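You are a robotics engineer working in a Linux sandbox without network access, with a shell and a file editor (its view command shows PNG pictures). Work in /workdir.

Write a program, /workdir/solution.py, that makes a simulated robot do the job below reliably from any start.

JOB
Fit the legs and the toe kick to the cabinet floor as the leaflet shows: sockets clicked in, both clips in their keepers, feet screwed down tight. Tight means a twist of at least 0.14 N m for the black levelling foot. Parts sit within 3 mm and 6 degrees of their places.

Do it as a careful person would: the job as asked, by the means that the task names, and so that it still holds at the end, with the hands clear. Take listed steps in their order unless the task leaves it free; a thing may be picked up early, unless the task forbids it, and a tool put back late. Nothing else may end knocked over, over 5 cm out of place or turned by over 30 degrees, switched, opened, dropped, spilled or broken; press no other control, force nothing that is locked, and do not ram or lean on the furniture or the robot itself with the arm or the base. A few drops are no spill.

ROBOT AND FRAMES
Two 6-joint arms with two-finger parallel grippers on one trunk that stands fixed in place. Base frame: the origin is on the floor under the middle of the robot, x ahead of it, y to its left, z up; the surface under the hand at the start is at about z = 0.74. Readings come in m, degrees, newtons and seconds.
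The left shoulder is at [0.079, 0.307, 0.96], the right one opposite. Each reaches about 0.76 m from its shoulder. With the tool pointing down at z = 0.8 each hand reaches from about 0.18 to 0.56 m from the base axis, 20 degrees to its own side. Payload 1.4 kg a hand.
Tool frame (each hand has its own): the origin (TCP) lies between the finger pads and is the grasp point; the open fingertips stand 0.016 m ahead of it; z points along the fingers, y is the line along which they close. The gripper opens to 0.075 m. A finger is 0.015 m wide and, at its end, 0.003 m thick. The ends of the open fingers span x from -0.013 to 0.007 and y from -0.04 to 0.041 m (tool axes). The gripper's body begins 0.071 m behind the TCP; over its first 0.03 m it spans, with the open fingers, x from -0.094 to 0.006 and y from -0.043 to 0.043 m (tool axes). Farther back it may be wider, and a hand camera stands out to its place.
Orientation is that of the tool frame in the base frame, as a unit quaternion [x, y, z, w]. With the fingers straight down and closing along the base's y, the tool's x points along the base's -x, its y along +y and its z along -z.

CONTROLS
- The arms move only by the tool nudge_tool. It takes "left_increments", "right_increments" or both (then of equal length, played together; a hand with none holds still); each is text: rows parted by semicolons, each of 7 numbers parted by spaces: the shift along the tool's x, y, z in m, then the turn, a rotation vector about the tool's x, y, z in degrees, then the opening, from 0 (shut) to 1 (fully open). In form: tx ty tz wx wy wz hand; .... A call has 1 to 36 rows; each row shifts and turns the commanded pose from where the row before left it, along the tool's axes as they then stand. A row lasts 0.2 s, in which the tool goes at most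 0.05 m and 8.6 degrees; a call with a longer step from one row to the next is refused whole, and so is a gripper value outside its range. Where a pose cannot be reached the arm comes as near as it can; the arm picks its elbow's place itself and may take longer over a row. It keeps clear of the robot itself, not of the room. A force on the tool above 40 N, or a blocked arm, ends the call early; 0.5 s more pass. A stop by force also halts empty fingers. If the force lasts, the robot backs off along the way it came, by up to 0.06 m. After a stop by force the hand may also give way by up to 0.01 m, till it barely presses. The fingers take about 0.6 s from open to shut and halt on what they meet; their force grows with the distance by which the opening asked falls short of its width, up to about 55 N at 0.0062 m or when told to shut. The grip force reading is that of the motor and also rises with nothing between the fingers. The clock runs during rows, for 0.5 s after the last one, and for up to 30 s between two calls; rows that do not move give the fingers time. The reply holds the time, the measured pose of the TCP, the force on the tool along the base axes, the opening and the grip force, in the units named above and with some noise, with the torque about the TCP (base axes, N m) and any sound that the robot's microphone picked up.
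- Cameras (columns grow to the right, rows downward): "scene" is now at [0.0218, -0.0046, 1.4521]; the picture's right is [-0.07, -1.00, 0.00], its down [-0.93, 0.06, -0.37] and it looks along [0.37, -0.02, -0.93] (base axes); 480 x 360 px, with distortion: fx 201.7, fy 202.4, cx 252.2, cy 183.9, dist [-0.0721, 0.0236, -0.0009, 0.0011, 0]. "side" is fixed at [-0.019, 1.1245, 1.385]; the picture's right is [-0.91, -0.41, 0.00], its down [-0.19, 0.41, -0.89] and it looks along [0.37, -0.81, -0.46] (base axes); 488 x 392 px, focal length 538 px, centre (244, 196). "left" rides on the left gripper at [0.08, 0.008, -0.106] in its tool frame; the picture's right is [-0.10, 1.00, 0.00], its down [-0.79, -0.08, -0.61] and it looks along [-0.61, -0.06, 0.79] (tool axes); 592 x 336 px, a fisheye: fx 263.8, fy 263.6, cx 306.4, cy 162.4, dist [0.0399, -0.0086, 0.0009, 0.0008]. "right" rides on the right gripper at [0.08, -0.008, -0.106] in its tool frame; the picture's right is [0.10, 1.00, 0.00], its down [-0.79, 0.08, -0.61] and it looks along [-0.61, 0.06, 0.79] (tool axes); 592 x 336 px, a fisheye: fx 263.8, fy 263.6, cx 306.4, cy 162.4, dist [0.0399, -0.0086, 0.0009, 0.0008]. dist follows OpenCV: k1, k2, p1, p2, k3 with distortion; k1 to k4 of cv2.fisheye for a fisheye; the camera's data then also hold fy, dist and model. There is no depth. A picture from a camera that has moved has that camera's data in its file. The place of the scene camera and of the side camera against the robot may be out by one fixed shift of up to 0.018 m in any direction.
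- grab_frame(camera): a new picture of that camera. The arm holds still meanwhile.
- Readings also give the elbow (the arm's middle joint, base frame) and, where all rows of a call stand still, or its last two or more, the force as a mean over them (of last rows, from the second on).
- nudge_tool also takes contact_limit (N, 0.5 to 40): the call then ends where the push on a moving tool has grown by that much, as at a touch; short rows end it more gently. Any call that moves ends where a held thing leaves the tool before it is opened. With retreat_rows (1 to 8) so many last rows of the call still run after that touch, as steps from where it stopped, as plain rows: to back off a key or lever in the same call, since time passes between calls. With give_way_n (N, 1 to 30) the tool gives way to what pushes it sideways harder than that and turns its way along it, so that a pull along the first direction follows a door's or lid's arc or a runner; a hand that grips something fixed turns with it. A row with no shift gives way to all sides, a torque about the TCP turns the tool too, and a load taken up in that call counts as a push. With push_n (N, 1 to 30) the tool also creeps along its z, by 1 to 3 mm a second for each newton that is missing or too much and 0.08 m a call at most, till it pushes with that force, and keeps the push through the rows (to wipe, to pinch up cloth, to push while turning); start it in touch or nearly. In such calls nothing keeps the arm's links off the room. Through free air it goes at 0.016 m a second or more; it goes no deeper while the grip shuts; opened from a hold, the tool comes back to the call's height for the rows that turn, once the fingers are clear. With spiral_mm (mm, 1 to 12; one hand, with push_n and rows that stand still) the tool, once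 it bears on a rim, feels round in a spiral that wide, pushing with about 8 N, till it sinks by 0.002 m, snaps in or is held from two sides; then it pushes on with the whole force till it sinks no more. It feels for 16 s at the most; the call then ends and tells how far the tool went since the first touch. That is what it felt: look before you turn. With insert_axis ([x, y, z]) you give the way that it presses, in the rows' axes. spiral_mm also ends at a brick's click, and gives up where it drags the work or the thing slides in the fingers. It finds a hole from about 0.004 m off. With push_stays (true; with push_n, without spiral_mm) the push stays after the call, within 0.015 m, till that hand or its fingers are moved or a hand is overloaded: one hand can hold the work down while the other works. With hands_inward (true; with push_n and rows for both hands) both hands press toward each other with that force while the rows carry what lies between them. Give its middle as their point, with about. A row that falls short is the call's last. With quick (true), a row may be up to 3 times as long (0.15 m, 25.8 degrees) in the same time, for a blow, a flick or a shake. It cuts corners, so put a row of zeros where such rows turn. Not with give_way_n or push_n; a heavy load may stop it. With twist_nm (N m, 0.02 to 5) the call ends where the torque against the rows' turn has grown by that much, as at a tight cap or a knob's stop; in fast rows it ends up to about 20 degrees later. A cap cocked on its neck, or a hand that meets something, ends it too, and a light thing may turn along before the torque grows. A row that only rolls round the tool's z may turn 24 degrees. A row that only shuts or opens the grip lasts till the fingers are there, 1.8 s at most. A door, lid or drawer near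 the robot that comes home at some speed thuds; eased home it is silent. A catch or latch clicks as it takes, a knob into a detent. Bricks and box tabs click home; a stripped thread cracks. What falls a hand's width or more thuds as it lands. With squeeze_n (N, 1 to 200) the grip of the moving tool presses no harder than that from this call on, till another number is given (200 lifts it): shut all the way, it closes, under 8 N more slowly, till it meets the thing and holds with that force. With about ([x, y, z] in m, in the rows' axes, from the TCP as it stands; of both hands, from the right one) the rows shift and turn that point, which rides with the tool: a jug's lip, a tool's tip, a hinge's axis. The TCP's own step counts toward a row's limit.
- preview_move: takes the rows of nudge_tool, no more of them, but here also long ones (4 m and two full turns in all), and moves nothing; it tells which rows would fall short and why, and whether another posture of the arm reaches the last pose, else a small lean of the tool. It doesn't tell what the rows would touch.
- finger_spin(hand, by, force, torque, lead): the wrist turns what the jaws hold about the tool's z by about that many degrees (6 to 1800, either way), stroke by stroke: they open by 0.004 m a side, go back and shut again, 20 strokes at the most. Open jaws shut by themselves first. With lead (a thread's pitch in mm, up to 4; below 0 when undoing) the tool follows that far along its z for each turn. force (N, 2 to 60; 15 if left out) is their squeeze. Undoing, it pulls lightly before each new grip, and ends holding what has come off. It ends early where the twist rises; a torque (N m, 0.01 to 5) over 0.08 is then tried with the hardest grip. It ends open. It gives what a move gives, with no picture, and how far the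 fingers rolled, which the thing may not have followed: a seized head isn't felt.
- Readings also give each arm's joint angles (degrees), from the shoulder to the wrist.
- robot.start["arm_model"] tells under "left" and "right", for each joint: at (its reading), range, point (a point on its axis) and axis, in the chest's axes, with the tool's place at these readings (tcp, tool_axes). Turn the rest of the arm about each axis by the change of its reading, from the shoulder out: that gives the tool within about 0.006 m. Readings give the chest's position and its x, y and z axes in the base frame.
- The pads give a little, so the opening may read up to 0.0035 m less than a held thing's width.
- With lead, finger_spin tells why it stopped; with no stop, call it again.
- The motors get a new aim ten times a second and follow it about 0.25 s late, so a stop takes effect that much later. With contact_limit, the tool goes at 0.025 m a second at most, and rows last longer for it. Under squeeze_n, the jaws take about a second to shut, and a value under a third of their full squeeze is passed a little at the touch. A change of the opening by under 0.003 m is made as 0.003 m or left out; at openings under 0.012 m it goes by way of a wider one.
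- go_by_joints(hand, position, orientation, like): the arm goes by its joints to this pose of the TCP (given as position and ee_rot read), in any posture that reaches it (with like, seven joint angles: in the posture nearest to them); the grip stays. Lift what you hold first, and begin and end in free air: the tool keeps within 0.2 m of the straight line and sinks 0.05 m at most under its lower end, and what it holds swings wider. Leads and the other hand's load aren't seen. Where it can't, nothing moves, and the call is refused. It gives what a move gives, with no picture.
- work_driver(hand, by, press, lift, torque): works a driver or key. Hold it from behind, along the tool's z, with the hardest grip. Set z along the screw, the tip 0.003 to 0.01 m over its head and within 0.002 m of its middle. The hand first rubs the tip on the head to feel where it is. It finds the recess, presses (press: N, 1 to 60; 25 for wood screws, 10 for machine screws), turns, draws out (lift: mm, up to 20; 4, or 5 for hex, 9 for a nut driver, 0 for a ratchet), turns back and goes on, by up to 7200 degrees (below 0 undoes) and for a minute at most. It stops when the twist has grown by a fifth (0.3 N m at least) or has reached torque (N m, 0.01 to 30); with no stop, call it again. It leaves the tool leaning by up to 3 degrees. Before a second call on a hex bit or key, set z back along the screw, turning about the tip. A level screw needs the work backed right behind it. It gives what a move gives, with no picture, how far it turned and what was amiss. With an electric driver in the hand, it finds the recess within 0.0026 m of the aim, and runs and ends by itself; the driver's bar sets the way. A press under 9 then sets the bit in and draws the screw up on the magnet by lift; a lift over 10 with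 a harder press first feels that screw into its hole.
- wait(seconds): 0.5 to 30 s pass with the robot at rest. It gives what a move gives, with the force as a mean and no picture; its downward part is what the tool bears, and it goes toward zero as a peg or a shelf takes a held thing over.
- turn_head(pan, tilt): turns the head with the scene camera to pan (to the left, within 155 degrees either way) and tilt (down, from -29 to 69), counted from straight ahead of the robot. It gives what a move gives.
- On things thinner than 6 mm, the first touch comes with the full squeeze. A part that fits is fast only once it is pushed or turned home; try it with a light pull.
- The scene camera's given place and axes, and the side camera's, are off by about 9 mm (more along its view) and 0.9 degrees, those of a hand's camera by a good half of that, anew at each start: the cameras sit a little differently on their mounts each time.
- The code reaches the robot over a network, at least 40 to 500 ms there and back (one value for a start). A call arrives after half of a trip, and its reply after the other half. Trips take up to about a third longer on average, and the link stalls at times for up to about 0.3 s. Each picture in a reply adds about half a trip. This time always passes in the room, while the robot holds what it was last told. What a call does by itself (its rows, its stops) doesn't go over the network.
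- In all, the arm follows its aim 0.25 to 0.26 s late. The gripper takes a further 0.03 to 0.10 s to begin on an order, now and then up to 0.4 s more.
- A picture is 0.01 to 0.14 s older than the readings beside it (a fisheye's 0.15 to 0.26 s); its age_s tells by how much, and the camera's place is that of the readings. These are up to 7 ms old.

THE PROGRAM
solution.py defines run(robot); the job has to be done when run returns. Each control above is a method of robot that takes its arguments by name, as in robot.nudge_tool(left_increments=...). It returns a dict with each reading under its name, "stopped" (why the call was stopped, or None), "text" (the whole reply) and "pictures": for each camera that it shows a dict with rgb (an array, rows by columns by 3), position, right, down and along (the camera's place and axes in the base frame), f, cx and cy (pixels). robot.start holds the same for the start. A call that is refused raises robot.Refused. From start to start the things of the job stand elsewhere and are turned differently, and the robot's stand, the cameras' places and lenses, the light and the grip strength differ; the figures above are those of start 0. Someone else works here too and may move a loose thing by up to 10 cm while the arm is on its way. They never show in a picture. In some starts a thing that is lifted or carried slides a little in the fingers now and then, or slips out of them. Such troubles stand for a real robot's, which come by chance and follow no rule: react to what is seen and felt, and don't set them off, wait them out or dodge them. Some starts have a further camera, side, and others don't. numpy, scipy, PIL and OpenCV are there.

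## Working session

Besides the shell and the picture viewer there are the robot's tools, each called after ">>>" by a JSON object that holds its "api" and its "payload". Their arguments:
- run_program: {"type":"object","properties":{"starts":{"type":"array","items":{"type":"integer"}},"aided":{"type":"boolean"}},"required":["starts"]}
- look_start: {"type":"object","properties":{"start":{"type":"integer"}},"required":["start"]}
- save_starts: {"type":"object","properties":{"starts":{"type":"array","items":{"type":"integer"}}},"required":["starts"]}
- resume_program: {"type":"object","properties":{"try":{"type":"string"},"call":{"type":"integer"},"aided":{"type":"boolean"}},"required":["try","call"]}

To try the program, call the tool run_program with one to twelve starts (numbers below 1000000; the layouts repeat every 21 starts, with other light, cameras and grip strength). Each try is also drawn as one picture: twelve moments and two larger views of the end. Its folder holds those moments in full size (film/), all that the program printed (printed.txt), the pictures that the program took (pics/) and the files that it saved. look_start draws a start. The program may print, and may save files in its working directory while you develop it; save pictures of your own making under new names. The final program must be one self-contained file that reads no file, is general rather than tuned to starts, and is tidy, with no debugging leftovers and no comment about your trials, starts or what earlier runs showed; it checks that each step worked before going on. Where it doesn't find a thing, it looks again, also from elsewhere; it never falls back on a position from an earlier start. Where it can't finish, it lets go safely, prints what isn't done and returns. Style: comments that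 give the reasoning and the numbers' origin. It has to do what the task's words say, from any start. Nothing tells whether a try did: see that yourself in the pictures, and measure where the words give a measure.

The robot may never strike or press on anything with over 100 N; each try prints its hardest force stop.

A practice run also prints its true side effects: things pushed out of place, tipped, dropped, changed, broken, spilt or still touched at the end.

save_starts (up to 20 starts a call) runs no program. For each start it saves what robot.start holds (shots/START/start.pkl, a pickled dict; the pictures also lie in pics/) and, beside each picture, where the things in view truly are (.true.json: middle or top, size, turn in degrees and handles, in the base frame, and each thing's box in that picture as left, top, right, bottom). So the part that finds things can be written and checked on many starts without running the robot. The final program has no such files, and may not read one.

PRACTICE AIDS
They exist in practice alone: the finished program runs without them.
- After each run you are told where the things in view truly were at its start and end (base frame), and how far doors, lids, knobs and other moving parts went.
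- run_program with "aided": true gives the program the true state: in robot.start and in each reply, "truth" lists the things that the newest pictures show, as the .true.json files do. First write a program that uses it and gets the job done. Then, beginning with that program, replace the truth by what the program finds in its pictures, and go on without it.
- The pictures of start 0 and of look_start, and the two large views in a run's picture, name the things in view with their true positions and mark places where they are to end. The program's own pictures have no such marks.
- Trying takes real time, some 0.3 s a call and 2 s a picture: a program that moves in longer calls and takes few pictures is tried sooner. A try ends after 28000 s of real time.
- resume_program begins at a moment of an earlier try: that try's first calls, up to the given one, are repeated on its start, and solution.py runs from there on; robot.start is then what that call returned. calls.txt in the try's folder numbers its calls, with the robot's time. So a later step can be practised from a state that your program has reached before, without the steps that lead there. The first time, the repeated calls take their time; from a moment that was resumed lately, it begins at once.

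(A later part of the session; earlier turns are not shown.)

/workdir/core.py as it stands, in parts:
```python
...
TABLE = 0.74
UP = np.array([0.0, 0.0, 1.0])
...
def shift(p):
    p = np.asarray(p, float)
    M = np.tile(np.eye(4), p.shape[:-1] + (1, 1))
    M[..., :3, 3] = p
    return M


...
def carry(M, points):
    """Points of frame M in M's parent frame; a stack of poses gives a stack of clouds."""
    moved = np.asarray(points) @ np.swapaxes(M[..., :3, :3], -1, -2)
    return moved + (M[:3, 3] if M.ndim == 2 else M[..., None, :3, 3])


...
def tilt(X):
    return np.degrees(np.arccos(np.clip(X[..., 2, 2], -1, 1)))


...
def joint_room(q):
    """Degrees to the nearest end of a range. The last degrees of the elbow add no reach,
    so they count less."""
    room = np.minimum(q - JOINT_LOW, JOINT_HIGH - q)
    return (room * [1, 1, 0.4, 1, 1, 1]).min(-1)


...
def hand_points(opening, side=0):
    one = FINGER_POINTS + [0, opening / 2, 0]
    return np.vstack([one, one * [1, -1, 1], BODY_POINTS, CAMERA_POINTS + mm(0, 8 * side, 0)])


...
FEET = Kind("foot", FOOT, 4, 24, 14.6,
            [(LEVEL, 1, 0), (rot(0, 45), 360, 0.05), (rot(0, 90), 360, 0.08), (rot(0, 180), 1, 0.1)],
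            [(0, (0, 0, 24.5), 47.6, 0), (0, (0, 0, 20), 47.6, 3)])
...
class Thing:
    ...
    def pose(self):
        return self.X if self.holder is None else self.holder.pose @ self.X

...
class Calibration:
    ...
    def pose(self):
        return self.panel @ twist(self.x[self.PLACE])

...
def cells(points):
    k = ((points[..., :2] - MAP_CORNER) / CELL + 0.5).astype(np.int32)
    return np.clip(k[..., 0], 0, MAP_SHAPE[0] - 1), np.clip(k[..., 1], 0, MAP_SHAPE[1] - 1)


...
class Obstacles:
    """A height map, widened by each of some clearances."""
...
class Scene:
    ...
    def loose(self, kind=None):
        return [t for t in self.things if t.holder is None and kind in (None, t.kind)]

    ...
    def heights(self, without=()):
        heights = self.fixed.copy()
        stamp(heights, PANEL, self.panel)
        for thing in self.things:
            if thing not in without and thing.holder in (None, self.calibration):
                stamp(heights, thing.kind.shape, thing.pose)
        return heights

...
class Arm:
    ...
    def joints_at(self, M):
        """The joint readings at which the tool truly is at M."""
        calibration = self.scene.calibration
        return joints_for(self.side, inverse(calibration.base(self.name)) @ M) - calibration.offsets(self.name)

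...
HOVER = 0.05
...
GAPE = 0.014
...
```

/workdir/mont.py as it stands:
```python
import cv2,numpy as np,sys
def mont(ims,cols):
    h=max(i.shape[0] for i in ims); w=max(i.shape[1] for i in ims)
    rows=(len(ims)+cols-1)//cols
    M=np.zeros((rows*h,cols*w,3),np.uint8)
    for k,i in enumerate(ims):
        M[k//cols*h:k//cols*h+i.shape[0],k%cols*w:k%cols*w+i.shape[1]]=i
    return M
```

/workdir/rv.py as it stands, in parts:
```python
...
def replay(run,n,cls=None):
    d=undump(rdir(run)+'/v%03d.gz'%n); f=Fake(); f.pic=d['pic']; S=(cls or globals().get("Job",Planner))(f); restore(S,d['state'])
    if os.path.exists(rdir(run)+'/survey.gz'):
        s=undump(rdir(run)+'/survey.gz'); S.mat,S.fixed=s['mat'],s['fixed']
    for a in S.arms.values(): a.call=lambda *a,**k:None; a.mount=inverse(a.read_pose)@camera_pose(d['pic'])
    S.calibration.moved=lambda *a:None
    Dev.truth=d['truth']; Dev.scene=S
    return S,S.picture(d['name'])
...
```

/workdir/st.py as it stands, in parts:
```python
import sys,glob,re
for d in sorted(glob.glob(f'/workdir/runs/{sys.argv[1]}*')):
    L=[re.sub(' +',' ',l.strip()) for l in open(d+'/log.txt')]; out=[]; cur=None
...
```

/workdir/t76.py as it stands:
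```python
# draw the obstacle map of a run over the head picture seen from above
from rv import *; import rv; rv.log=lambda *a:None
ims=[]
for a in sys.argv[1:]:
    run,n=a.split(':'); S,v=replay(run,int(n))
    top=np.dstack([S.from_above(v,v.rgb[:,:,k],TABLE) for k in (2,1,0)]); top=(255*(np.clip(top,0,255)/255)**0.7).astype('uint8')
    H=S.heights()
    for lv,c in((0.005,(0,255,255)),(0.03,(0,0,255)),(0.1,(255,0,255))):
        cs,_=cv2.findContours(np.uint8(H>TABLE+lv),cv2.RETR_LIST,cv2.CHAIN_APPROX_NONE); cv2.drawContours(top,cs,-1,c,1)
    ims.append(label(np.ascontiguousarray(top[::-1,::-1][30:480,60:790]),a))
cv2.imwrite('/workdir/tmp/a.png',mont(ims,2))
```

View /workdir/tmp/a.png

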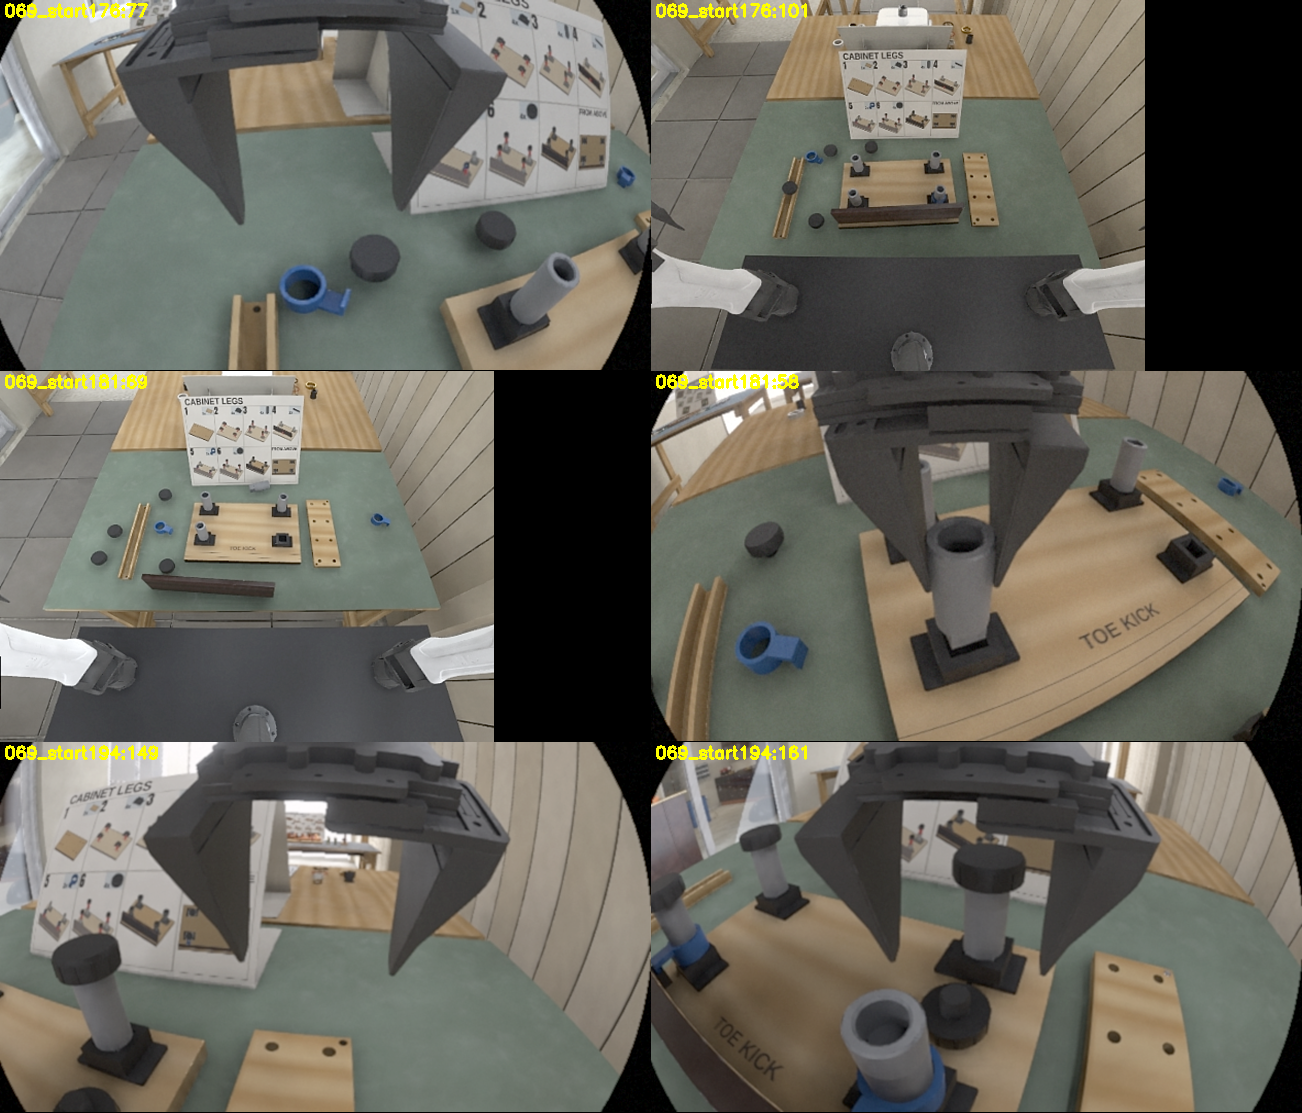

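```bash
cd /workdir && sed -i 's/    H=S.heights()/    H=S.heights() if S.calibration.panel is not None else S.fixed/' t76.py && python3 t76.py 071_start206:16 071_start206:115 071_start203:1 071_start200:1
```

```text
(no output)
```

View /workdir/tmp/a.png

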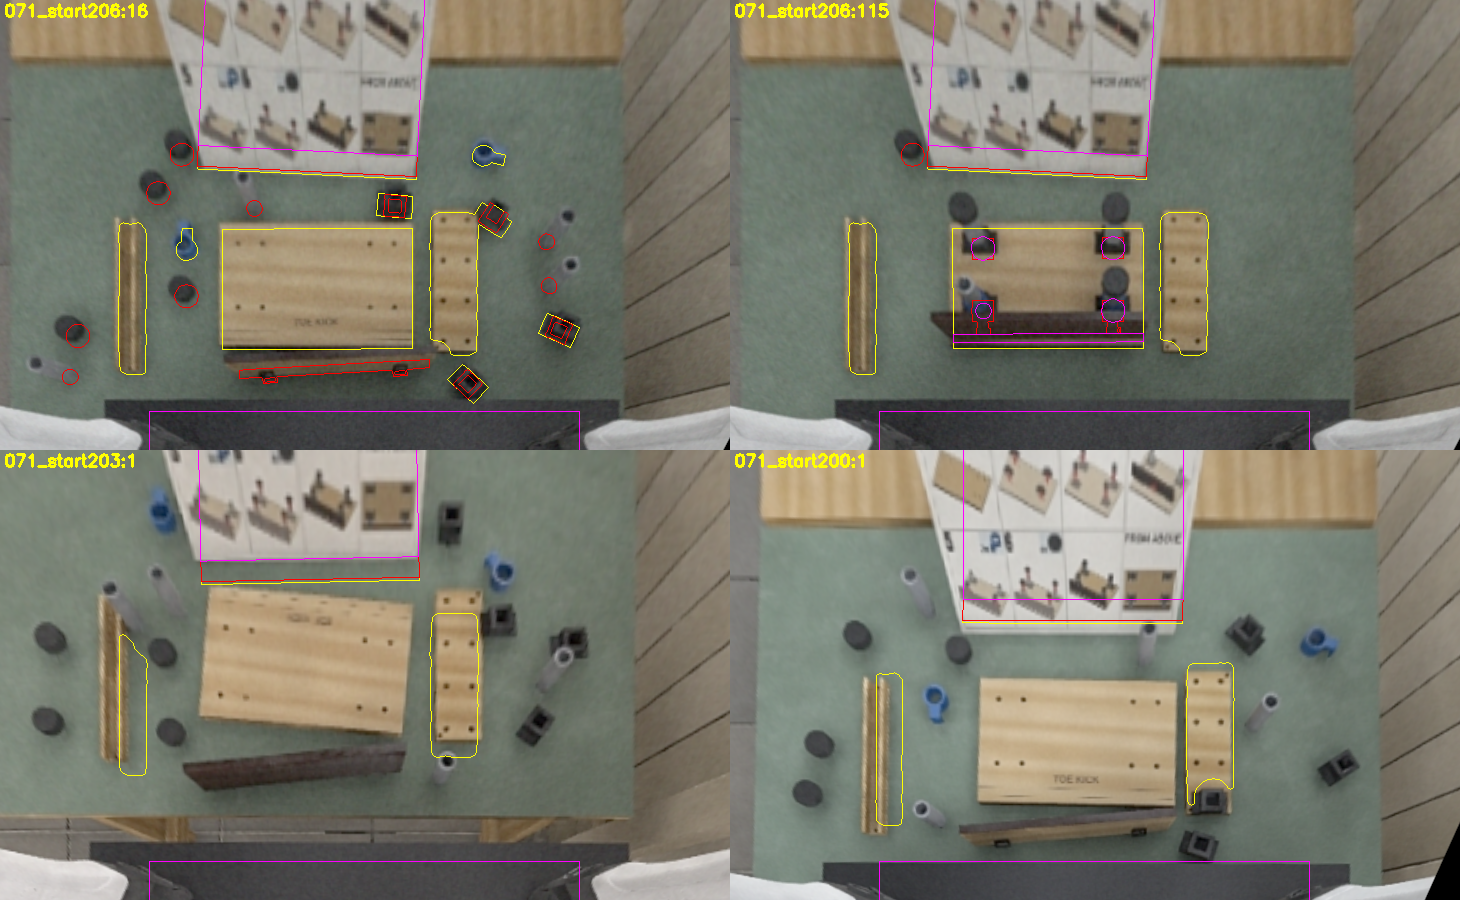

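```bash
cd /workdir && cat src/p6_arm.py && sed -n 1,160p src/p4_kinds.py
```

```text
# -------------------------------------------------------------------------------------- arms

# N m per radian, from the joints' deflection under known loads.
STIFFNESS = np.array([330, 330, 370, 13.5, 13, 8])


class Arm:
    """One arm. Aim is the pose last commanded and read_pose the one that the motors tell;
    pose is where the tool truly is, as far as the calibration knows."""

    def __init__(self, name, scene):
        self.name, self.side, self.scene = name, SIDES[name], scene
        self.read(scene.robot.start)
        self.aim, self.opening, self.lead = self.read_pose, FULL_OPENING, np.zeros(6)
        self.mount = inverse(self.read_pose) @ camera_pose(scene.robot.start["pictures"][name])
        self.load_width, self.load_as_taken, self.load_from, self.mishaps = 0, LEVEL, LEVEL, []

    def read(self, reply):
        def value(key):
            return np.array(reply[f"{self.name}_{key}"], float)

        self.read_pose = shift(value("position"))
        self.read_pose[:3, :3] = Rotation.from_quat(value("ee_rot")).as_matrix()
        q, s = value("joint angles"), self.side
        self.joints = np.array([-s * q[0], q[1], q[3], q[4], s * (q[5] - 90), s * q[6]])
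        self.width, self.force = float(value("gripper_width")), value("force")
        self.torque = value("ft_torque")

    @property
    def pose(self):
        return self.scene.calibration.correction(self.name, self.joints) @ self.read_pose

    def joints_at(self, M):
        """The joint readings at which the tool truly is at M."""
        calibration = self.scene.calibration
        return joints_for(self.side, inverse(calibration.base(self.name)) @ M) - calibration.offsets(self.name)

    def pose_at(self, q):
        calibration = self.scene.calibration
        return calibration.base(self.name) @ tool_at(self.side, q + calibration.offsets(self.name))

    def call(self, control, **arguments):
        reply = getattr(self.scene.robot, control)(**arguments)
        for arm in self.scene.arms.values():
            arm.read(reply)
        self.scene.snapped |= "snap" in reply["text"]
        return reply

    def send(self, aims, opening=None, rest=0, **options):
        """Command these poses in turn, then some rows of rest. The reply's "short" tells
        whether the call ended early."""
        self.opening = self.opening if opening is None else min(opening, FULL_OPENING)
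        poses = [self.aim]
        for aim in aims:
            distance, angle = gap(poses[-1], aim)
            # A row may go 0.05 m and 8.6 degrees.
            poses += between(poses[-1], aim, 1 + int(max(distance / 0.04, angle / 8)))
        poses += poses[-1:] * rest
        steps, self.aim = [untwist(inverse(A) @ B) for A, B in zip(poses, poses[1:])], poses[-1]
        for k in range(0, len(steps), 36):
            rows = "; ".join("%.5f %.5f %.5f %.3f %.3f %.3f %.4f"
                             % (*d[:3], *np.degrees(d[3:]), self.opening / FULL_OPENING)
                             for d in steps[k:k + 36])
            reply = self.call("nudge_tool", **{self.name + "_increments": rows}, **options)
            reply["short"] = bool(reply["stopped"]) or "out of reach" in reply["text"]
            if reply["short"]:
                self.aim = self.aim_after(reply, poses[k:])
                break
        thing = self.load
        if thing and not self.opening and (self.width < self.load_width - 0.008 or "left the tool" in reply["text"]):
            self.scene.things.remove(thing)
            self.scene.last_loss = self.pose[:3, 3]
            raise Trouble(f"the {thing.kind.name} slipped out of the fingers")
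        return reply

    def aim_after(self, reply, poses):
        """Where a call that ended early has left the command. A stop sets it to the measured pose.
        A row that falls short leaves it at the nearest pose within reach, which is not the
        measured one while the hand presses on something."""
        short = re.search(r"row (\d+):.*?short by ([\d.]+) m and ([\d.]+) degrees", reply["text"])
        if reply["stopped"] or not short:
            return self.read_pose
        asked = poses[int(short[1])]
        d = untwist(inverse(asked) @ self.read_pose).reshape(2, 3)
        most = np.minimum(norm(d), [float(short[2]), np.radians(float(short[3]))])
        return asked @ twist((unit(d) * most[:, None]).ravel())

    def as_read(self, M):
        return inverse(self.scene.calibration.correction(self.name, self.joints_at(M))) @ M

    def follow(self, poses, opening=None, rest=1):
        """Go through true poses in free air."""
        reply = self.send([self.as_read(M) for M in poses], opening, rest)
        if reply["short"]:
            raise Trouble(f"the {self.name} arm was stopped on its way: {reply['stopped'] or 'out of reach'}")

    def off(self, goal, point):
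        """What is missing to a goal: the shift of a point of the tool, and the turn (base axes)."""
        pose = self.pose
        return np.r_[carry(goal, point) - carry(pose, point), untwist(goal @ inverse(pose))[3:]]

    def height_over(self, goal, point):
        """Under a push the links bend, unseen by the motors, by a millimetre for each 4 N."""
        return max(self.force[2] - 3, 0) / 4000 - self.off(goal, point)[2]

    def come_again(self, motion, point):
        """Move the aim, backing off by more than every joint's friction and coming again the
        same way, so that the friction is the same each time. False at the end of the reach."""
        centre = carry(self.aim, point)
        aim = shift(centre) @ twist(motion) @ shift(-centre) @ self.aim
        away = tool_at(self.side, joints_for(self.side, shift(0.007 * UP) @ aim) + [0.5, 0, 0, 0, -1.4, 1.5])
        reply = self.send([away, away, *between(away, aim, 2)], rest=1)
        # Friction alone reads as up to some 15 N.
        if reply["stopped"] or norm(self.force) > 26:
            self.send([shift(0.015 * UP) @ self.read_pose], rest=1)
            raise Trouble(f"the {self.name} hand has met something")
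        return not reply["short"]

    def settle(self, goal, point=PAD, within=0.001, degrees=1.0, tries=6):
        """Friction leaves the tool millimetres from its aim: move the aim until it is there.
        What is left after two tries is partly chance, and is made up for only by half."""
        for k in range(tries):
            off = self.off(goal, point)
            if norm(off[:2]) < within and abs(off[2]) < 0.0015 and np.degrees(norm(off[3:])) < degrees:
                return
            if not self.come_again(off if k < 2 else off / 2, point):
                return

    def anchor(self, pose):
        """Note how far the aim has to lead, against friction and weight, to be at this true pose."""
        self.lead = joints_for(self.side, self.aim) - self.joints_at(pose)

    def bent(self, pose, point, force, torque=(0, 0, 0)):
        """The aim at which the soft joints, held at a true pose, exert a force at a point of the
        tool and a torque (base axes)."""
        q = self.joints_at(pose)
        bend = jacobian(self.side, q, point).T @ np.r_[force, torque] / STIFFNESS
        return tool_at(self.side, q + self.lead + np.degrees(bend))

    def work(self, point, moves, opening=None, rest=1, **options):
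        """Go through true poses, each with the loads that the tool is to exert there."""
        return self.send([self.bent(pose, point, *loads) for pose, *loads in moves], opening, rest, **options)

    def shyness(self, tools):
        """What has gone wrong once is likely to go wrong again if it is done the same way."""
        return sum(2 * (norm((tools - M)[..., :3, 3]) < 0.08) * (norm((tools - M)[..., :3, :3]).max(-1) < 0.35)
                   for M in self.mishaps)

    # -- finding a way

    @property
    def load(self):
        return next((thing for thing in self.scene.things if thing.holder is self), None)

    def points(self, opening):
        """Points of the hand and of what it holds, in the tool frame."""
        if self.load is None:
            return hand_points(opening, self.side)
        return np.vstack([hand_points(self.width, self.side), carry(self.load.X, self.load.kind.points)])

    def clearance(self, tools, opening, obstacles):
        """The level of clearance that the empty hand has at each of these poses."""
        hand = hand_points(opening, self.side)
        # The robot keeps clear of its platform by its own readings, not by the truth.
        x, _, z = carry(tool_at(self.side, self.joints_at(tools)), hand).T
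        edge, _, top = PLATFORM.points.max(0)
        # The housing stands far out from the tool's line, where an error of the wrist counts most.
        margins = 0.001 + 0.008 * (hand[:, 0] < -0.08)
        return obstacles.level(carry(tools, hand), margins) * ~((x < edge + 0.001) & (z < top)).any(0)

    def route(self, goal, opening):
        """A way up and out of the present pose, across by the joints, and down to the goal."""
        obstacles = Obstacles(self.scene.heights())
        points = np.vstack([self.points(opening), self.points(self.opening)])

        def ways_out(M):
            outward = unit((M[:3, 3] - shoulder(self.side)) * [1, 1, 0])
            for up, out in itertools.product((0, 0.025, 0.05, 0.08, 0.12, 0.17, 0.23),
                                             (0, -0.04, -0.09, -0.15, 0.04, 0.09)):
                way = np.array(between(M, shift(up * UP + out * outward) @ M, 6 if up or out else 1))
                q = self.joints_at(way)
                # Straight up nothing can be in the way.
                if joint_room(q).min() > min(1, joint_room(self.joints_at(M)) - 0.01) and (
                        not out or obstacles.level(carry(way, points), 0.004).min() >= 2):
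                    yield up + 1.5 * abs(out), list(way), q[-1]

        pairs = sorted(itertools.product(ways_out(self.pose), list(ways_out(goal))),
                       key=lambda pair: pair[0][0] + pair[1][0])
        # Where the wrist's range lets the tool rise no farther, the shoulder can swing it higher.
        for (margin, level), swing in itertools.product(((0.025, 5), (0.012, 3)), (0, 14, 28)):
            for (_, up, first), (_, down, last) in pairs:
                stops = [first, *(q - [0, swing, 0, 0, 0, 0] for q in (first, last)), last]
                legs = [self.pose_at(np.linspace(a, b, 2 + int(np.abs(b - a).max() / 2)))
                        for a, b in zip(stops, stops[1:])]
                if all(obstacles.level(carry(leg, points), margin).min() >= level
                       for leg in (legs[1][[0, -1]], legs[1][::4], np.vstack(legs))):
                    return thinned([self.pose, *up, *np.vstack(legs), *down[::-1], goal])
        raise Trouble(f"no free way for the {self.name} hand")

    def travel(self, goal, opening=None):
        """Go to a pose in free air; the other arm gets out of the way first."""
        for other in self.scene.arms.values():
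            if other is not self and gap(goal, self.home)[0] > 0.01:
                other.park()
        opening = self.opening if opening is None else opening
        self.follow(self.route(goal, opening), opening, rest=2)

    @property
    def home(self):
        """Beside the robot, out of the head camera's view of the table."""
        return hand_pose((0.16, 0.52 * self.side, 1.0), 60 * self.side, 0)

    @property
    def parked(self):
        return gap(self.pose, self.home)[0] < 0.04

    def park(self):
        if not self.parked:
            self.travel(self.home)
            # Here the arm rests within 5 mm of its command; more means that the aim is out of step.
            if gap(self.aim, self.read_pose)[0] > 0.007 or gap(self.aim, self.read_pose)[1] > 3:
                self.aim = self.read_pose

    def view_points(self, point, distance, obstacles):
        """Poses at which the tool points at a place from a distance, with their costs and rolls.
        That puts the place into the half of the picture that the fingers leave free."""
        headings, pitches, nearer = (a.ravel() for a in np.meshgrid(
            np.arange(-180, 180, 15), np.arange(-20, 61, 10), (0, 0.05, 0.1, 0.16)))
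        poses = hand_pose(point, headings, pitches) @ shift(np.outer(distance + nearer, -UP))
        q = self.joints_at(poses)
        cost = (pitches / 40) ** 2 + 12 * nearer + np.abs(q[:, 4]) / 60 + np.abs(q[:, 5]) / 200
        fit = np.flatnonzero(joint_room(q) > 6)
        fit = fit[obstacles.level(carry(poses[fit], self.points(FULL_OPENING)), 0.03) == 5]
        return poses[fit], cost[fit], q[fit, 5]


def thinned(poses):
    """As few of the poses as keep the steps within a row's length; corners stay."""
    kept = [poses[0]]
    for before, pose, after in zip(poses, poses[1:], poses[2:]):
        distance, angle = gap(kept[-1], after)
        so_far, on = pose[:3, 3] - kept[-1][:3, 3], after[:3, 3] - pose[:3, 3]
        if distance > 0.035 or angle > 7.5 or (min(norm(so_far), norm(on)) > 0.001
                                               and unit(so_far) @ unit(on) < 0.8):
            kept.append(pose)
    return kept[1:] + [poses[-1]]


# ------------------------------------------------------------------------------------ grasps

# The middle of the pads' last 16 mm, in the tool frame: this point goes on the part.
PAD = mm(-2, 0, 8)
FINGERTIP = mm(2, 0, 16.5)
FULL_OPENING = 0.075


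def grid(x, y, z, step):
    """Points that fill a box (mm)."""
    axes = [np.linspace(a, b, int(np.ceil(abs(b - a) / step)) + 1) for a, b in (x, y, z)]
    return mm(*itertools.product(*axes))


def finger_points():
    """Points on a finger's outside, closer together toward the tip."""
    sections = np.array(FINGER_SECTIONS)[::-1]
    rings = []
    for z in (16.5, 12.5, 7, 0, -9, -20, -32, -45, -57, -66):
        back, front, thick = (np.interp(z, sections[:, 0], sections[:, k]) for k in (1, 2, 3))
        rings.append(grid((back, front), (0, thick), (z, z), 7 if z > -10 else 22))
    return np.vstack(rings)


FINGER_POINTS = finger_points()
CAMERA_PLACE = mm(80, 0, -106)
# Housing, wrist motors and the camera's stalk. The camera is a 24 mm cube, 8 mm to the arm's side.
BODY_POINTS = np.vstack([grid((-94, 12), (-46, 46), (-68, -68), 23),
                         grid((-94, 12), (-46, 46), (-101, -101), 46),
                         grid((-80, -8), (-36, 36), (-195, -125), 36),
                         grid((-120, -120), (-30, 30), (-195, -140), 60),
                         grid((30, 60), (0, 0), (-110, -110), 15)])
CAMERA_POINTS = carry(shift(CAMERA_PLACE) @ rot(1, -37.5), grid((-12, 12), (-13, 13), (-24, 0), 26))


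def hand_points(opening, side=0):
    one = FINGER_POINTS + [0, opening / 2, 0]
    return np.vstack([one, one * [1, -1, 1], BODY_POINTS, CAMERA_POINTS + mm(0, 8 * side, 0)])


class Kind:
    """A kind of part: how it can lie and how it can be held.

    Order: how many turns about its z leave it the same (24 stands for round).
    Stroke: how far it goes down from its first touch to its seat (mm).
    Rests: (turn from upright, period of its heading, how unusual it is).
    Pinches: (heading of the closing line, point between the pads in mm, width in mm, cost);
    those that cost more than 1 are too weak for fitting and serve to bring a part nearer.
    Subtle: changes of its pose that only a small piece of its outline shows.
    """

    def __init__(self, name, shape, count, order, stroke, rests, pinches, subtle=()):
        self.name, self.shape, self.count, self.stroke = name, shape, count, stroke / 1000
        self.subtle = subtle
        self.alike = rot(2, np.arange(order) * 360 / order)
        self.rests = [(self.grounded(R), period, unusual) for R, period, unusual in rests]
        self.points = np.vstack([run[0] for solid in shape.solids
                                 for run in solid.edges(UP, max(0.008, shape.radius / 12))])
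        hulls = [ConvexHull(solid.points).equations for solid in shape.solids]
        grasps, widths, costs = [], [], []
        for (heading, point, width, cost), flip in itertools.product(pinches, (0, 180)):
            if (heading + flip) % 360 >= 360 / order:
                continue
            # Every way round the closing line on which the hand itself is clear of the part.
            ring = hand_pose(mm(*point), heading + flip - 90, np.arange(-180, 180, 7.5)) @ shift(-PAD)
            cloud = carry(ring, hand_points(width / 1000 + 0.004))
            inside = [(cloud @ h[:, :3].T + h[:, 3]).max(-1).min(-1) < 0.0007 for h in hulls]
            for grasp in ring[~np.any(inside, 0)]:
                grasps.append(grasp)
                widths.append(width / 1000)
                costs.append(cost)
        self.grasps, self.widths, self.costs = np.array(grasps), np.array(widths), np.array(costs)
        # Seen from less than some 30 degrees off its axis, a part hides its lower end and its lean.
        eyes = unit(carry(self.grasps, [CAMERA_PLACE])[:, 0])
        self.blindness = np.maximum(32 - np.degrees(np.arccos(eyes[:, 2])), 0) / 5 * (stroke > 0)

    def held_as(self, X, width):
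        """This kind with only the one grasp in which a hand has it."""
        kind = copy.copy(self)
        kind.grasps, kind.widths, kind.costs = inverse(X)[None], np.array([width]), np.zeros(1)
        return kind

    def poses(self, step, propped=False):
        """Its resting poses on a level at the origin, each with how unusual it is. Propped, it
        is tipped from these by 22 degrees: as far as the panel's edge tips a socket."""
        rests = self.rests
        if propped:
            tipped = [(rot(axis, angle) @ R, unusual) for R, _, unusual in rests
                      for axis in (0, 1) for angle in (22, -22)]
            rests = [(self.grounded(R), 360, unusual + 0.1) for R, unusual in tipped]
        return [(rot(2, heading) @ R, unusual) for R, period, unusual in rests
                for heading in np.arange(0, period, step)]

    def grounded(self, R):
        return shift(-carry(R, self.shape.points)[:, 2].min() * UP) @ R


# A socket balances on its pegs or leans on them and the plate's edge, by 31 degrees.
SOCKETS = Kind("socket", SOCKET, 4, 2, 11,
               [(LEVEL, 180, 0), (rot(0, 31), 360, 0.02), (rot(0, 92), 360, 0.08), (rot(0, 180), 180, 0.08)],
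               [(0, (0, 0, 18), 42.4, 0), (90, (0, 0, 17), 42.4, 0.3)]
               + [(0, (0, y, 18), 42.4, 3) for y in (-14, 14)]
               + [(90, (x, 0, 18), 42.4, 3) for x in (-14, 14)] + [(0, (0, 0, 2), 69.6, 4)])
# Seen from its end it hides a peg, and is measured twice as badly.
SOCKETS.blindness += 2 * np.abs(SOCKETS.grasps[:, 1, 1])
LEGS = Kind("leg", LEG, 4, 4, 16,
            [(LEVEL, 90, 0), (rot(0, 180), 90, 0.08)]
            + [(rot(0, 90) @ rot(2, roll), 360, 0.08) for roll in (0, 30, 60)],
            [(heading, (0, 0, 56), 32, 0) for heading in range(0, 90, 15)],
            subtle=rot(2, np.arange(-42, 46, 6)))
# A foot stands on its stud, or leans on stud and rim by 45 degrees.
FEET = Kind("foot", FOOT, 4, 24, 14.6,
            [(LEVEL, 1, 0), (rot(0, 45), 360, 0.05), (rot(0, 90), 360, 0.08), (rot(0, 180), 1, 0.1)],
            [(0, (0, 0, 24.5), 47.6, 0), (0, (0, 0, 20), 47.6, 3)])
CLIPS = Kind("clip", CLIP, 2, 1, 62,
             [(LEVEL, 360, 0), (rot(0, 180), 360, 0.08)]
             + [(rot(1, 90 * side) @ rot(2, 15 * side), 360, 0.08) for side in (1, -1)],
             [(heading, (0, 0, 12.5), 42.6, abs(heading) / 60) for heading in range(-45, 46, 15)]
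             + [(0, (0, -36, 13), 20, 2)] + [(90, (x, -10.8, z), 64, 3) for x in (-7, 7) for z in (7, 13)])
BOARDS = Kind("toe kick", BOARD, 1, 1, 0,
              [(LEVEL, 360, 0)],
              [(90, (x, 0, z), 16, abs(x) / 40 + (z - 60) / 60) for x in (-24, -12, 0, 12, 24) for z in (60, 72)]
              + [(0, (x, 17.5, 25), 28, 4) for x in (-130, 130)],
              subtle=shift(grid((-100, 100), (0, 0), (0, 0), 2.5)))
SMALL_KINDS = (SOCKETS, LEGS, FEET, CLIPS)
LEAFLET_ORDER = (SOCKETS, LEGS, BOARDS, CLIPS, FEET)


class Thing:
    """A part. X is its pose in its holder: the base (None), a hand or the panel."""

    def __init__(self, kind, X, cov, seen_from):
        self.kind, self.X, self.cov, self.holder = kind, X, cov, None
        self.seen_from, self.seen_in, self.doubts, self.done = seen_from, None, 0, False

    @property
    def pose(self):
        return self.X if self.holder is None else self.holder.pose @ self.X

    @property
    def middle(self):
        return carry(self.pose, self.kind.shape.middle)

    @property
    def heading(self):
        return np.degrees(np.arctan2(self.pose[1, 0], self.pose[0, 0]))

    @property
    def tip(self):
        """Its lower end, in its holder's frame."""
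        return carry(self.X, self.kind.shape.points[:, 2].min() * UP)

    def put(self, pose):
        self.X = pose if self.holder is None else inverse(self.holder.pose) @ pose

    def hand_to(self, holder):
        pose, self.holder = self.pose, holder
        self.put(pose)
```

```bash
cd /workdir && grep -n "FINGER\|HOUSING\|HAND_" src/p2_shapes.py | head -30; RAW=2 S=1.6 C=1 python3 rv.py 071_start206 15
```

```text
6:MAT, WOOD, BLACK, GREY, BLUE, BROWN, WHITE, FINGER = range(8)
111:        self.looks = np.array([looks.get(k, 0) for k in range(FINGER)], np.float32)
169:FINGER_SECTIONS = [(16.5, 2, 4, 3.4), (12.5, -9.5, 4.4, 3.8), (-13, -26, 7, 6.5),
176:    return [Convex(mm(*itertools.chain(*rings[k:k + 3])), FINGER)
180:HAND_LOOKS = {BLACK: 1, GREY: 1, BROWN: 0.7}
181:FINGERS = {side: Shape(finger(side, FINGER_SECTIONS[:5]), HAND_LOOKS) for side in (1, -1)}
183:HOUSING = Shape([box((-94, 14), (-68, 68), (-130, -53), FINGER)], HAND_LOOKS)
193:    return Shape([Convex(s.points + [0, side * width / 2, 0], FINGER)
194:                  for side in FINGERS for s in FINGERS[side].solids], HAND_LOOKS)
```

View /workdir/tmp/a.png

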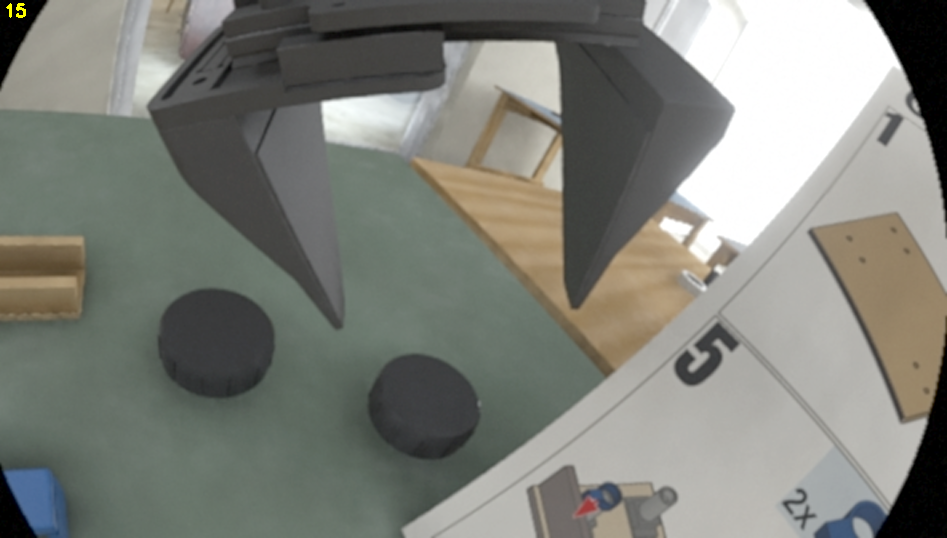

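```bash
cd /workdir && sed -n 165,180p src/p2_shapes.py && cat > t77.py <<'E'
from rv import *; import rv; rv.log=lambda *a:None
S,v=replay('071_start206',116)
t=S.loose(FEET)[0]; A=S.arms['left']; print(t.middle,tilt(t.pose))
H=S.heights([t]); O=Obstacles(H); k=FEET
tools=(t.pose@k.alike[:,None]@k.grasps).reshape(-1,4,4); lean=180-tilt(tools); tools=tools[lean<62]; lean=lean[lean<62]
q=A.joints_at(tools); room=np.minimum(joint_room(q),joint_room(A.joints_at(shift(HOVER*UP)@tools)))
hand=hand_points(0.0476+GAPE,1)
rows=[]
for M,l,r,qq in zip(tools,lean,room,q):
    if r>0.5:
        P=carry(M,hand); pen=O.maps[0][cells(P)]-P[:,2]; i=pen.argmax()
        rows.append((int((pen>0).sum()),l,r,np.degrees(np.arctan2(M[1,2],M[0,2])),qq[5],hand[i]*1000,pen[i]*1000))
for r in sorted(rows,key=lambda r:r[0])[:14]: print('n%d lean%.0f room%.1f head%.0f roll%.0f'%r[:5],r[5],'%.0f'%r[6])
print(len(rows), carry(t.pose,[0,0,0]))
for x in (0.66,0.68,0.7,0.72): 
    ys=np.arange(0.36,0.28,-0.002); print(x,[round(y,3) for y in ys if S.fixed[cells(np.array([x,y]))]>TABLE+.005][:1],S.fixed[cells(np.array([x,0.3]))]-TABLE)
E
python3 t77.py
```

```text
                                 ((-14, -11.5), (8, 20)), ((11.5, 14), (8, 20)))],
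              {BROWN: 1, BLACK: 0.8, WOOD: 1})

# A finger is a wedge: (z, back x, front x, thickness) of its sections, in the tool frame.
FINGER_SECTIONS = [(16.5, 2, 4, 3.4), (12.5, -9.5, 4.4, 3.8), (-13, -26, 7, 6.5),
                   (-45, -47, 10.3, 16), (-57, -62, 11.5, 20), (-66, -92, 12, 21)]


def finger(side, sections):
    rings = [[(x, side * y, z) for x in (back, front) for y in (0, thick)]
             for z, back, front, thick in sections]
    return [Convex(mm(*itertools.chain(*rings[k:k + 3])), FINGER)
            for k in range(0, len(rings) - 1, 2)]


HAND_LOOKS = {BLACK: 1, GREY: 1, BROWN: 0.7}
[0.7 0.4 0.8] 0.0
n4 lean60 room0.7 head-60 roll-70 [ 104.1   -5.  -117.7] 5
n4 lean60 room1.1 head-60 roll-70 [ 104.1   -5.  -117.7] 9
n5 lean52 room14.3 head-45 roll-49 [  2.  -34.2  16.5] 17
n5 lean52 room14.4 head-45 roll-49 [  2.  -34.2  16.5] 22
n6 lean45 room9.6 head-45 roll-51 [ -9.5 -30.8  12.5] 17
n7 lean45 room9.8 head-45 roll-51 [ -9.5 -30.8  12.5] 22
n8 lean38 room1.5 head-45 roll-53 [ -9.5 -30.8  12.5] 18
n8 lean38 room2.1 head-45 roll-53 [ -9.5 -30.8  12.5] 23
n9 lean60 room17.9 head-45 roll-46 [  4.  -34.2  16.5] 19
n10 lean60 room18.0 head-45 roll-46 [  4.  -34.2  16.5] 23
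n19 lean52 room21.1 head-30 roll-32 [  2.  -30.8  16.5] 38
n21 lean45 room16.7 head-30 roll-35 [ -9.5 -30.8  12.5] 34
n21 lean52 room21.2 head-30 roll-32 [  2.  -30.8  16.5] 42
n23 lean38 room10.9 head-30 roll-36 [ -9.5 -30.8  12.5] 35
72 [0.7 0.4 0.7]
0.66 [np.float64(0.334)] 0.039756536
0.68 [np.float64(0.334)] 0.073756516
0.7 [np.float64(0.332)] 0.107756495
0.72 [np.float64(0.332)] 0.14175653
```

```bash
cd /workdir && grep -n -E "STEP (clip|toe)|plan (DRAG )?clip|== (done|draw|push)|==  " runs/071_start203/log.txt | cut -c1-200; ls runs/070_start203/pics | grep png | tail -32 | tr '\n' ' '; grep -n -E "plan socket|TROUBLE" runs/071_start200/log.txt | cut -c1-170 | head -20
```

```text
203: 253 ==  draw_nearer  call 187
211: 263 == done draw_nearer [526.6 101.2 757.8] [ 0. -0. 85.] None
256: 303 ==  draw_panel [-92.   0.   0.] call 239
320: 399 == done draw_panel [454.1 100.5 757.9] [ 0.  0. 84.] None
436: 534 == STEP toe kick [555.  90.] call 430 t856 cpu71
479: 601 == STEP clip [513. 224.] call 484 t978 cpu81
480: 602 plan clip [ 695 -263  751] right c11.3 g60 w0.5 lean38 room9 roll1 -> lean38 room29 roll-38 [380  80 758] STAGE 0.8s
483: 610 plan clip [ 700 -261  751] right c11.6 g60 w0.5 lean38 room8 roll1 -> lean38 room29 roll-38 [380  80 758] STAGE 0.8s
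493: 634 plan clip [390  90 768] left c2.7 g240 w0.0 lean8 room30 roll77 -> lean7 room18 roll4 [512 224 780] final 0.0s
497: 640 plan clip [389  89 768] left c2.7 g240 w0.0 lean8 room30 roll77 -> lean7 room18 roll4 [512 225 780] final 0.0s
521: 673 == STEP toe kick [554.  90.] call 540 t1102 cpu87
556: 730 == STEP clip [513. 225.] call 583 t1185 cpu93
564: 735 == STEP clip [486. -34.] call 586 t1193 cpu94
565: 735 plan DRAG clip [805 371 751] left c34.5 w0 lean53 [   7.7   86.5   32.2   11.9  -21.1 -106.1] [-108.5   17.9    0. ] 0.1s
568: 739 plan DRAG clip [806 372 751] left c34.4 w0 lean53 [   7.8   86.9   31.2   12.3  -21.1 -105.9] [-109.5  -11.     0. ] 0.1s
570: 739 ==  draw_nearer  call 589
576: 753 == done draw_nearer [454.5 100.2 757.9] [-0.  -0.  84.1] None
577: 753 plan clip [707 355 750] left c12.1 g148 w0.2 lean38 room6 roll-9 -> lean38 room26 roll17 [486 -34 780] final 0.8s
580: 757 plan clip [706 355 751] left c12.0 g148 w0.2 lean38 room6 roll-9 -> lean38 room26 roll17 [486 -34 780] final 0.8s
604: 798 == STEP toe kick [554.  90.] call 636 t1298 cpu100
1067:1519 ==  push_panel [57.3  3.4  0. ] call 1108
1077:1538 == done push_panel [500.6 104.7 758. ] [-0.  -0.  83.5] None
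503_left.png 511_left.png 516_right.png 526_right.png 539_left.png 548_left.png 554_left.png 564_left.png 567_left.png 571_right.png 581_right.png 595_left.png 603_left.png 607_left.png 621_left.png 624_left.png 627_left.png 630_left.png 640_left.png 644_left.png 657_left.png 660_left.png 662_scene.png 663_scene.png 664_scene.png 665_scene.png 666_scene.png 667_scene.png 668_scene.png 669_scene.png 670_scene.png 671_scene.png 58:  71 plan socket [ 369 -482  758] right c5.9 g9 w0.0 lean1 room29 roll56 -> lean0 room19 roll41 [380   0 769] STAGE 0.4s
64:  77 plan socket [ 301 -236  761] left c7.8 g52 w0.3 lean31 room12 roll-23 -> lean30 room25 roll-76 [500 148 758] final 0.4s
69:  86 plan socket [ 300 -238  761] left c6.9 g52 w0.3 lean30 room11 roll-22 -> lean30 room25 roll-76 [500 148 758] final 0.4s
94: 110 plan socket [ 369 -487  761] right c1.3 g10 w0.0 lean7 room27 roll60 -> lean7 room16 roll-25 [ 496 -112  758] final 0.0s
99: 117 plan socket [ 372 -485  756] right c1.4 g10 w0.0 lean8 room27 roll59 -> lean7 room16 roll-25 [ 496 -112  758] final 0.0s
124: 140 plan socket [ 631 -307  755] right c7.0 g52 w0.3 lean30 room10 roll44 -> lean30 room17 roll31 [376 150 758] final 0.4s
129: 145 plan socket [ 218 -215  758] right c6.9 g9 w0.0 lean1 room11 roll-40 -> lean0 room19 roll41 [380   0 769] STAGE 0.4s
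134: 150 plan socket [ 630 -307  757] right c9.0 g52 w0.3 lean29 room9 roll45 -> lean30 room18 roll32 [375 150 758] final 0.4s
139: 155 plan socket [ 629 -309  758] right c7.1 g52 w0.3 lean29 room9 roll45 -> lean30 room18 roll32 [376 150 758] final 0.4s
179: 197 plan socket [ 218 -215  757] right c1.3 g9 w0.0 lean0 room11 roll-40 -> lean0 room29 roll-31 [ 372 -109  758] final 0.0s
184: 201 plan socket [ 216 -216  759] right c1.3 g9 w0.0 lean0 room11 roll-40 -> lean0 room29 roll-31 [ 372 -109  758] final 0.0s
```

```bash
cd /workdir && cat > pm.py <<'E'
# montage of a run's own pictures: pm.py run name...
import sys,cv2,glob,os,numpy as np
from mont import mont
d=glob.glob(f'/workdir/runs/{sys.argv[1]}*')[0]; ims=[]; s=float(os.environ.get('S',1))
for n in sys.argv[2:]:
    f=glob.glob(f'{d}/pics/{int(n):03d}_*.png')[0]; im=cv2.imread(f)
    if 'scene' not in f and 'side' not in f: im=np.ascontiguousarray(im[::-1,::-1])
    im=cv2.resize((255*(im/255.)**0.7).astype('uint8'),None,fx=s,fy=s,interpolation=cv2.INTER_CUBIC); cv2.putText(im,os.path.basename(f),(4,16),0,0.55,(0,255,255),2); ims.append(im)
cv2.imwrite('/workdir/tmp/a.png',mont(ims,int(os.environ.get('C',2))))
E
ls runs/070_start200/pics | grep png | tr '\n' ' '; C=3 S=0.85 python3 pm.py 070_start203 603 607 621 624 627 630 640 644 657 660 662
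```

```text
000_left.png 000_right.png 000_scene.png 000_side.png 005_scene.png 009_left.png 013_left.png 017_left.png 023_right.png 027_right.png 031_right.png 035_right.png 039_right.png 043_right.png 049_left.png 053_left.png 057_left.png 062_right.png 069_left.png 079_left.png 083_left.png 089_left.png 100_left.png 111_left.png 117_right.png 128_right.png 132_right.png 143_right.png 147_right.png 150_right.png 154_right.png 165_right.png 169_right.png 175_right.png 182_right.png 195_right.png 198_right.png 200_scene.png 201_scene.png 202_scene.png 203_scene.png 204_scene.png 205_scene.png 206_scene.png 207_scene.png 208_scene.png 209_scene.png 
```

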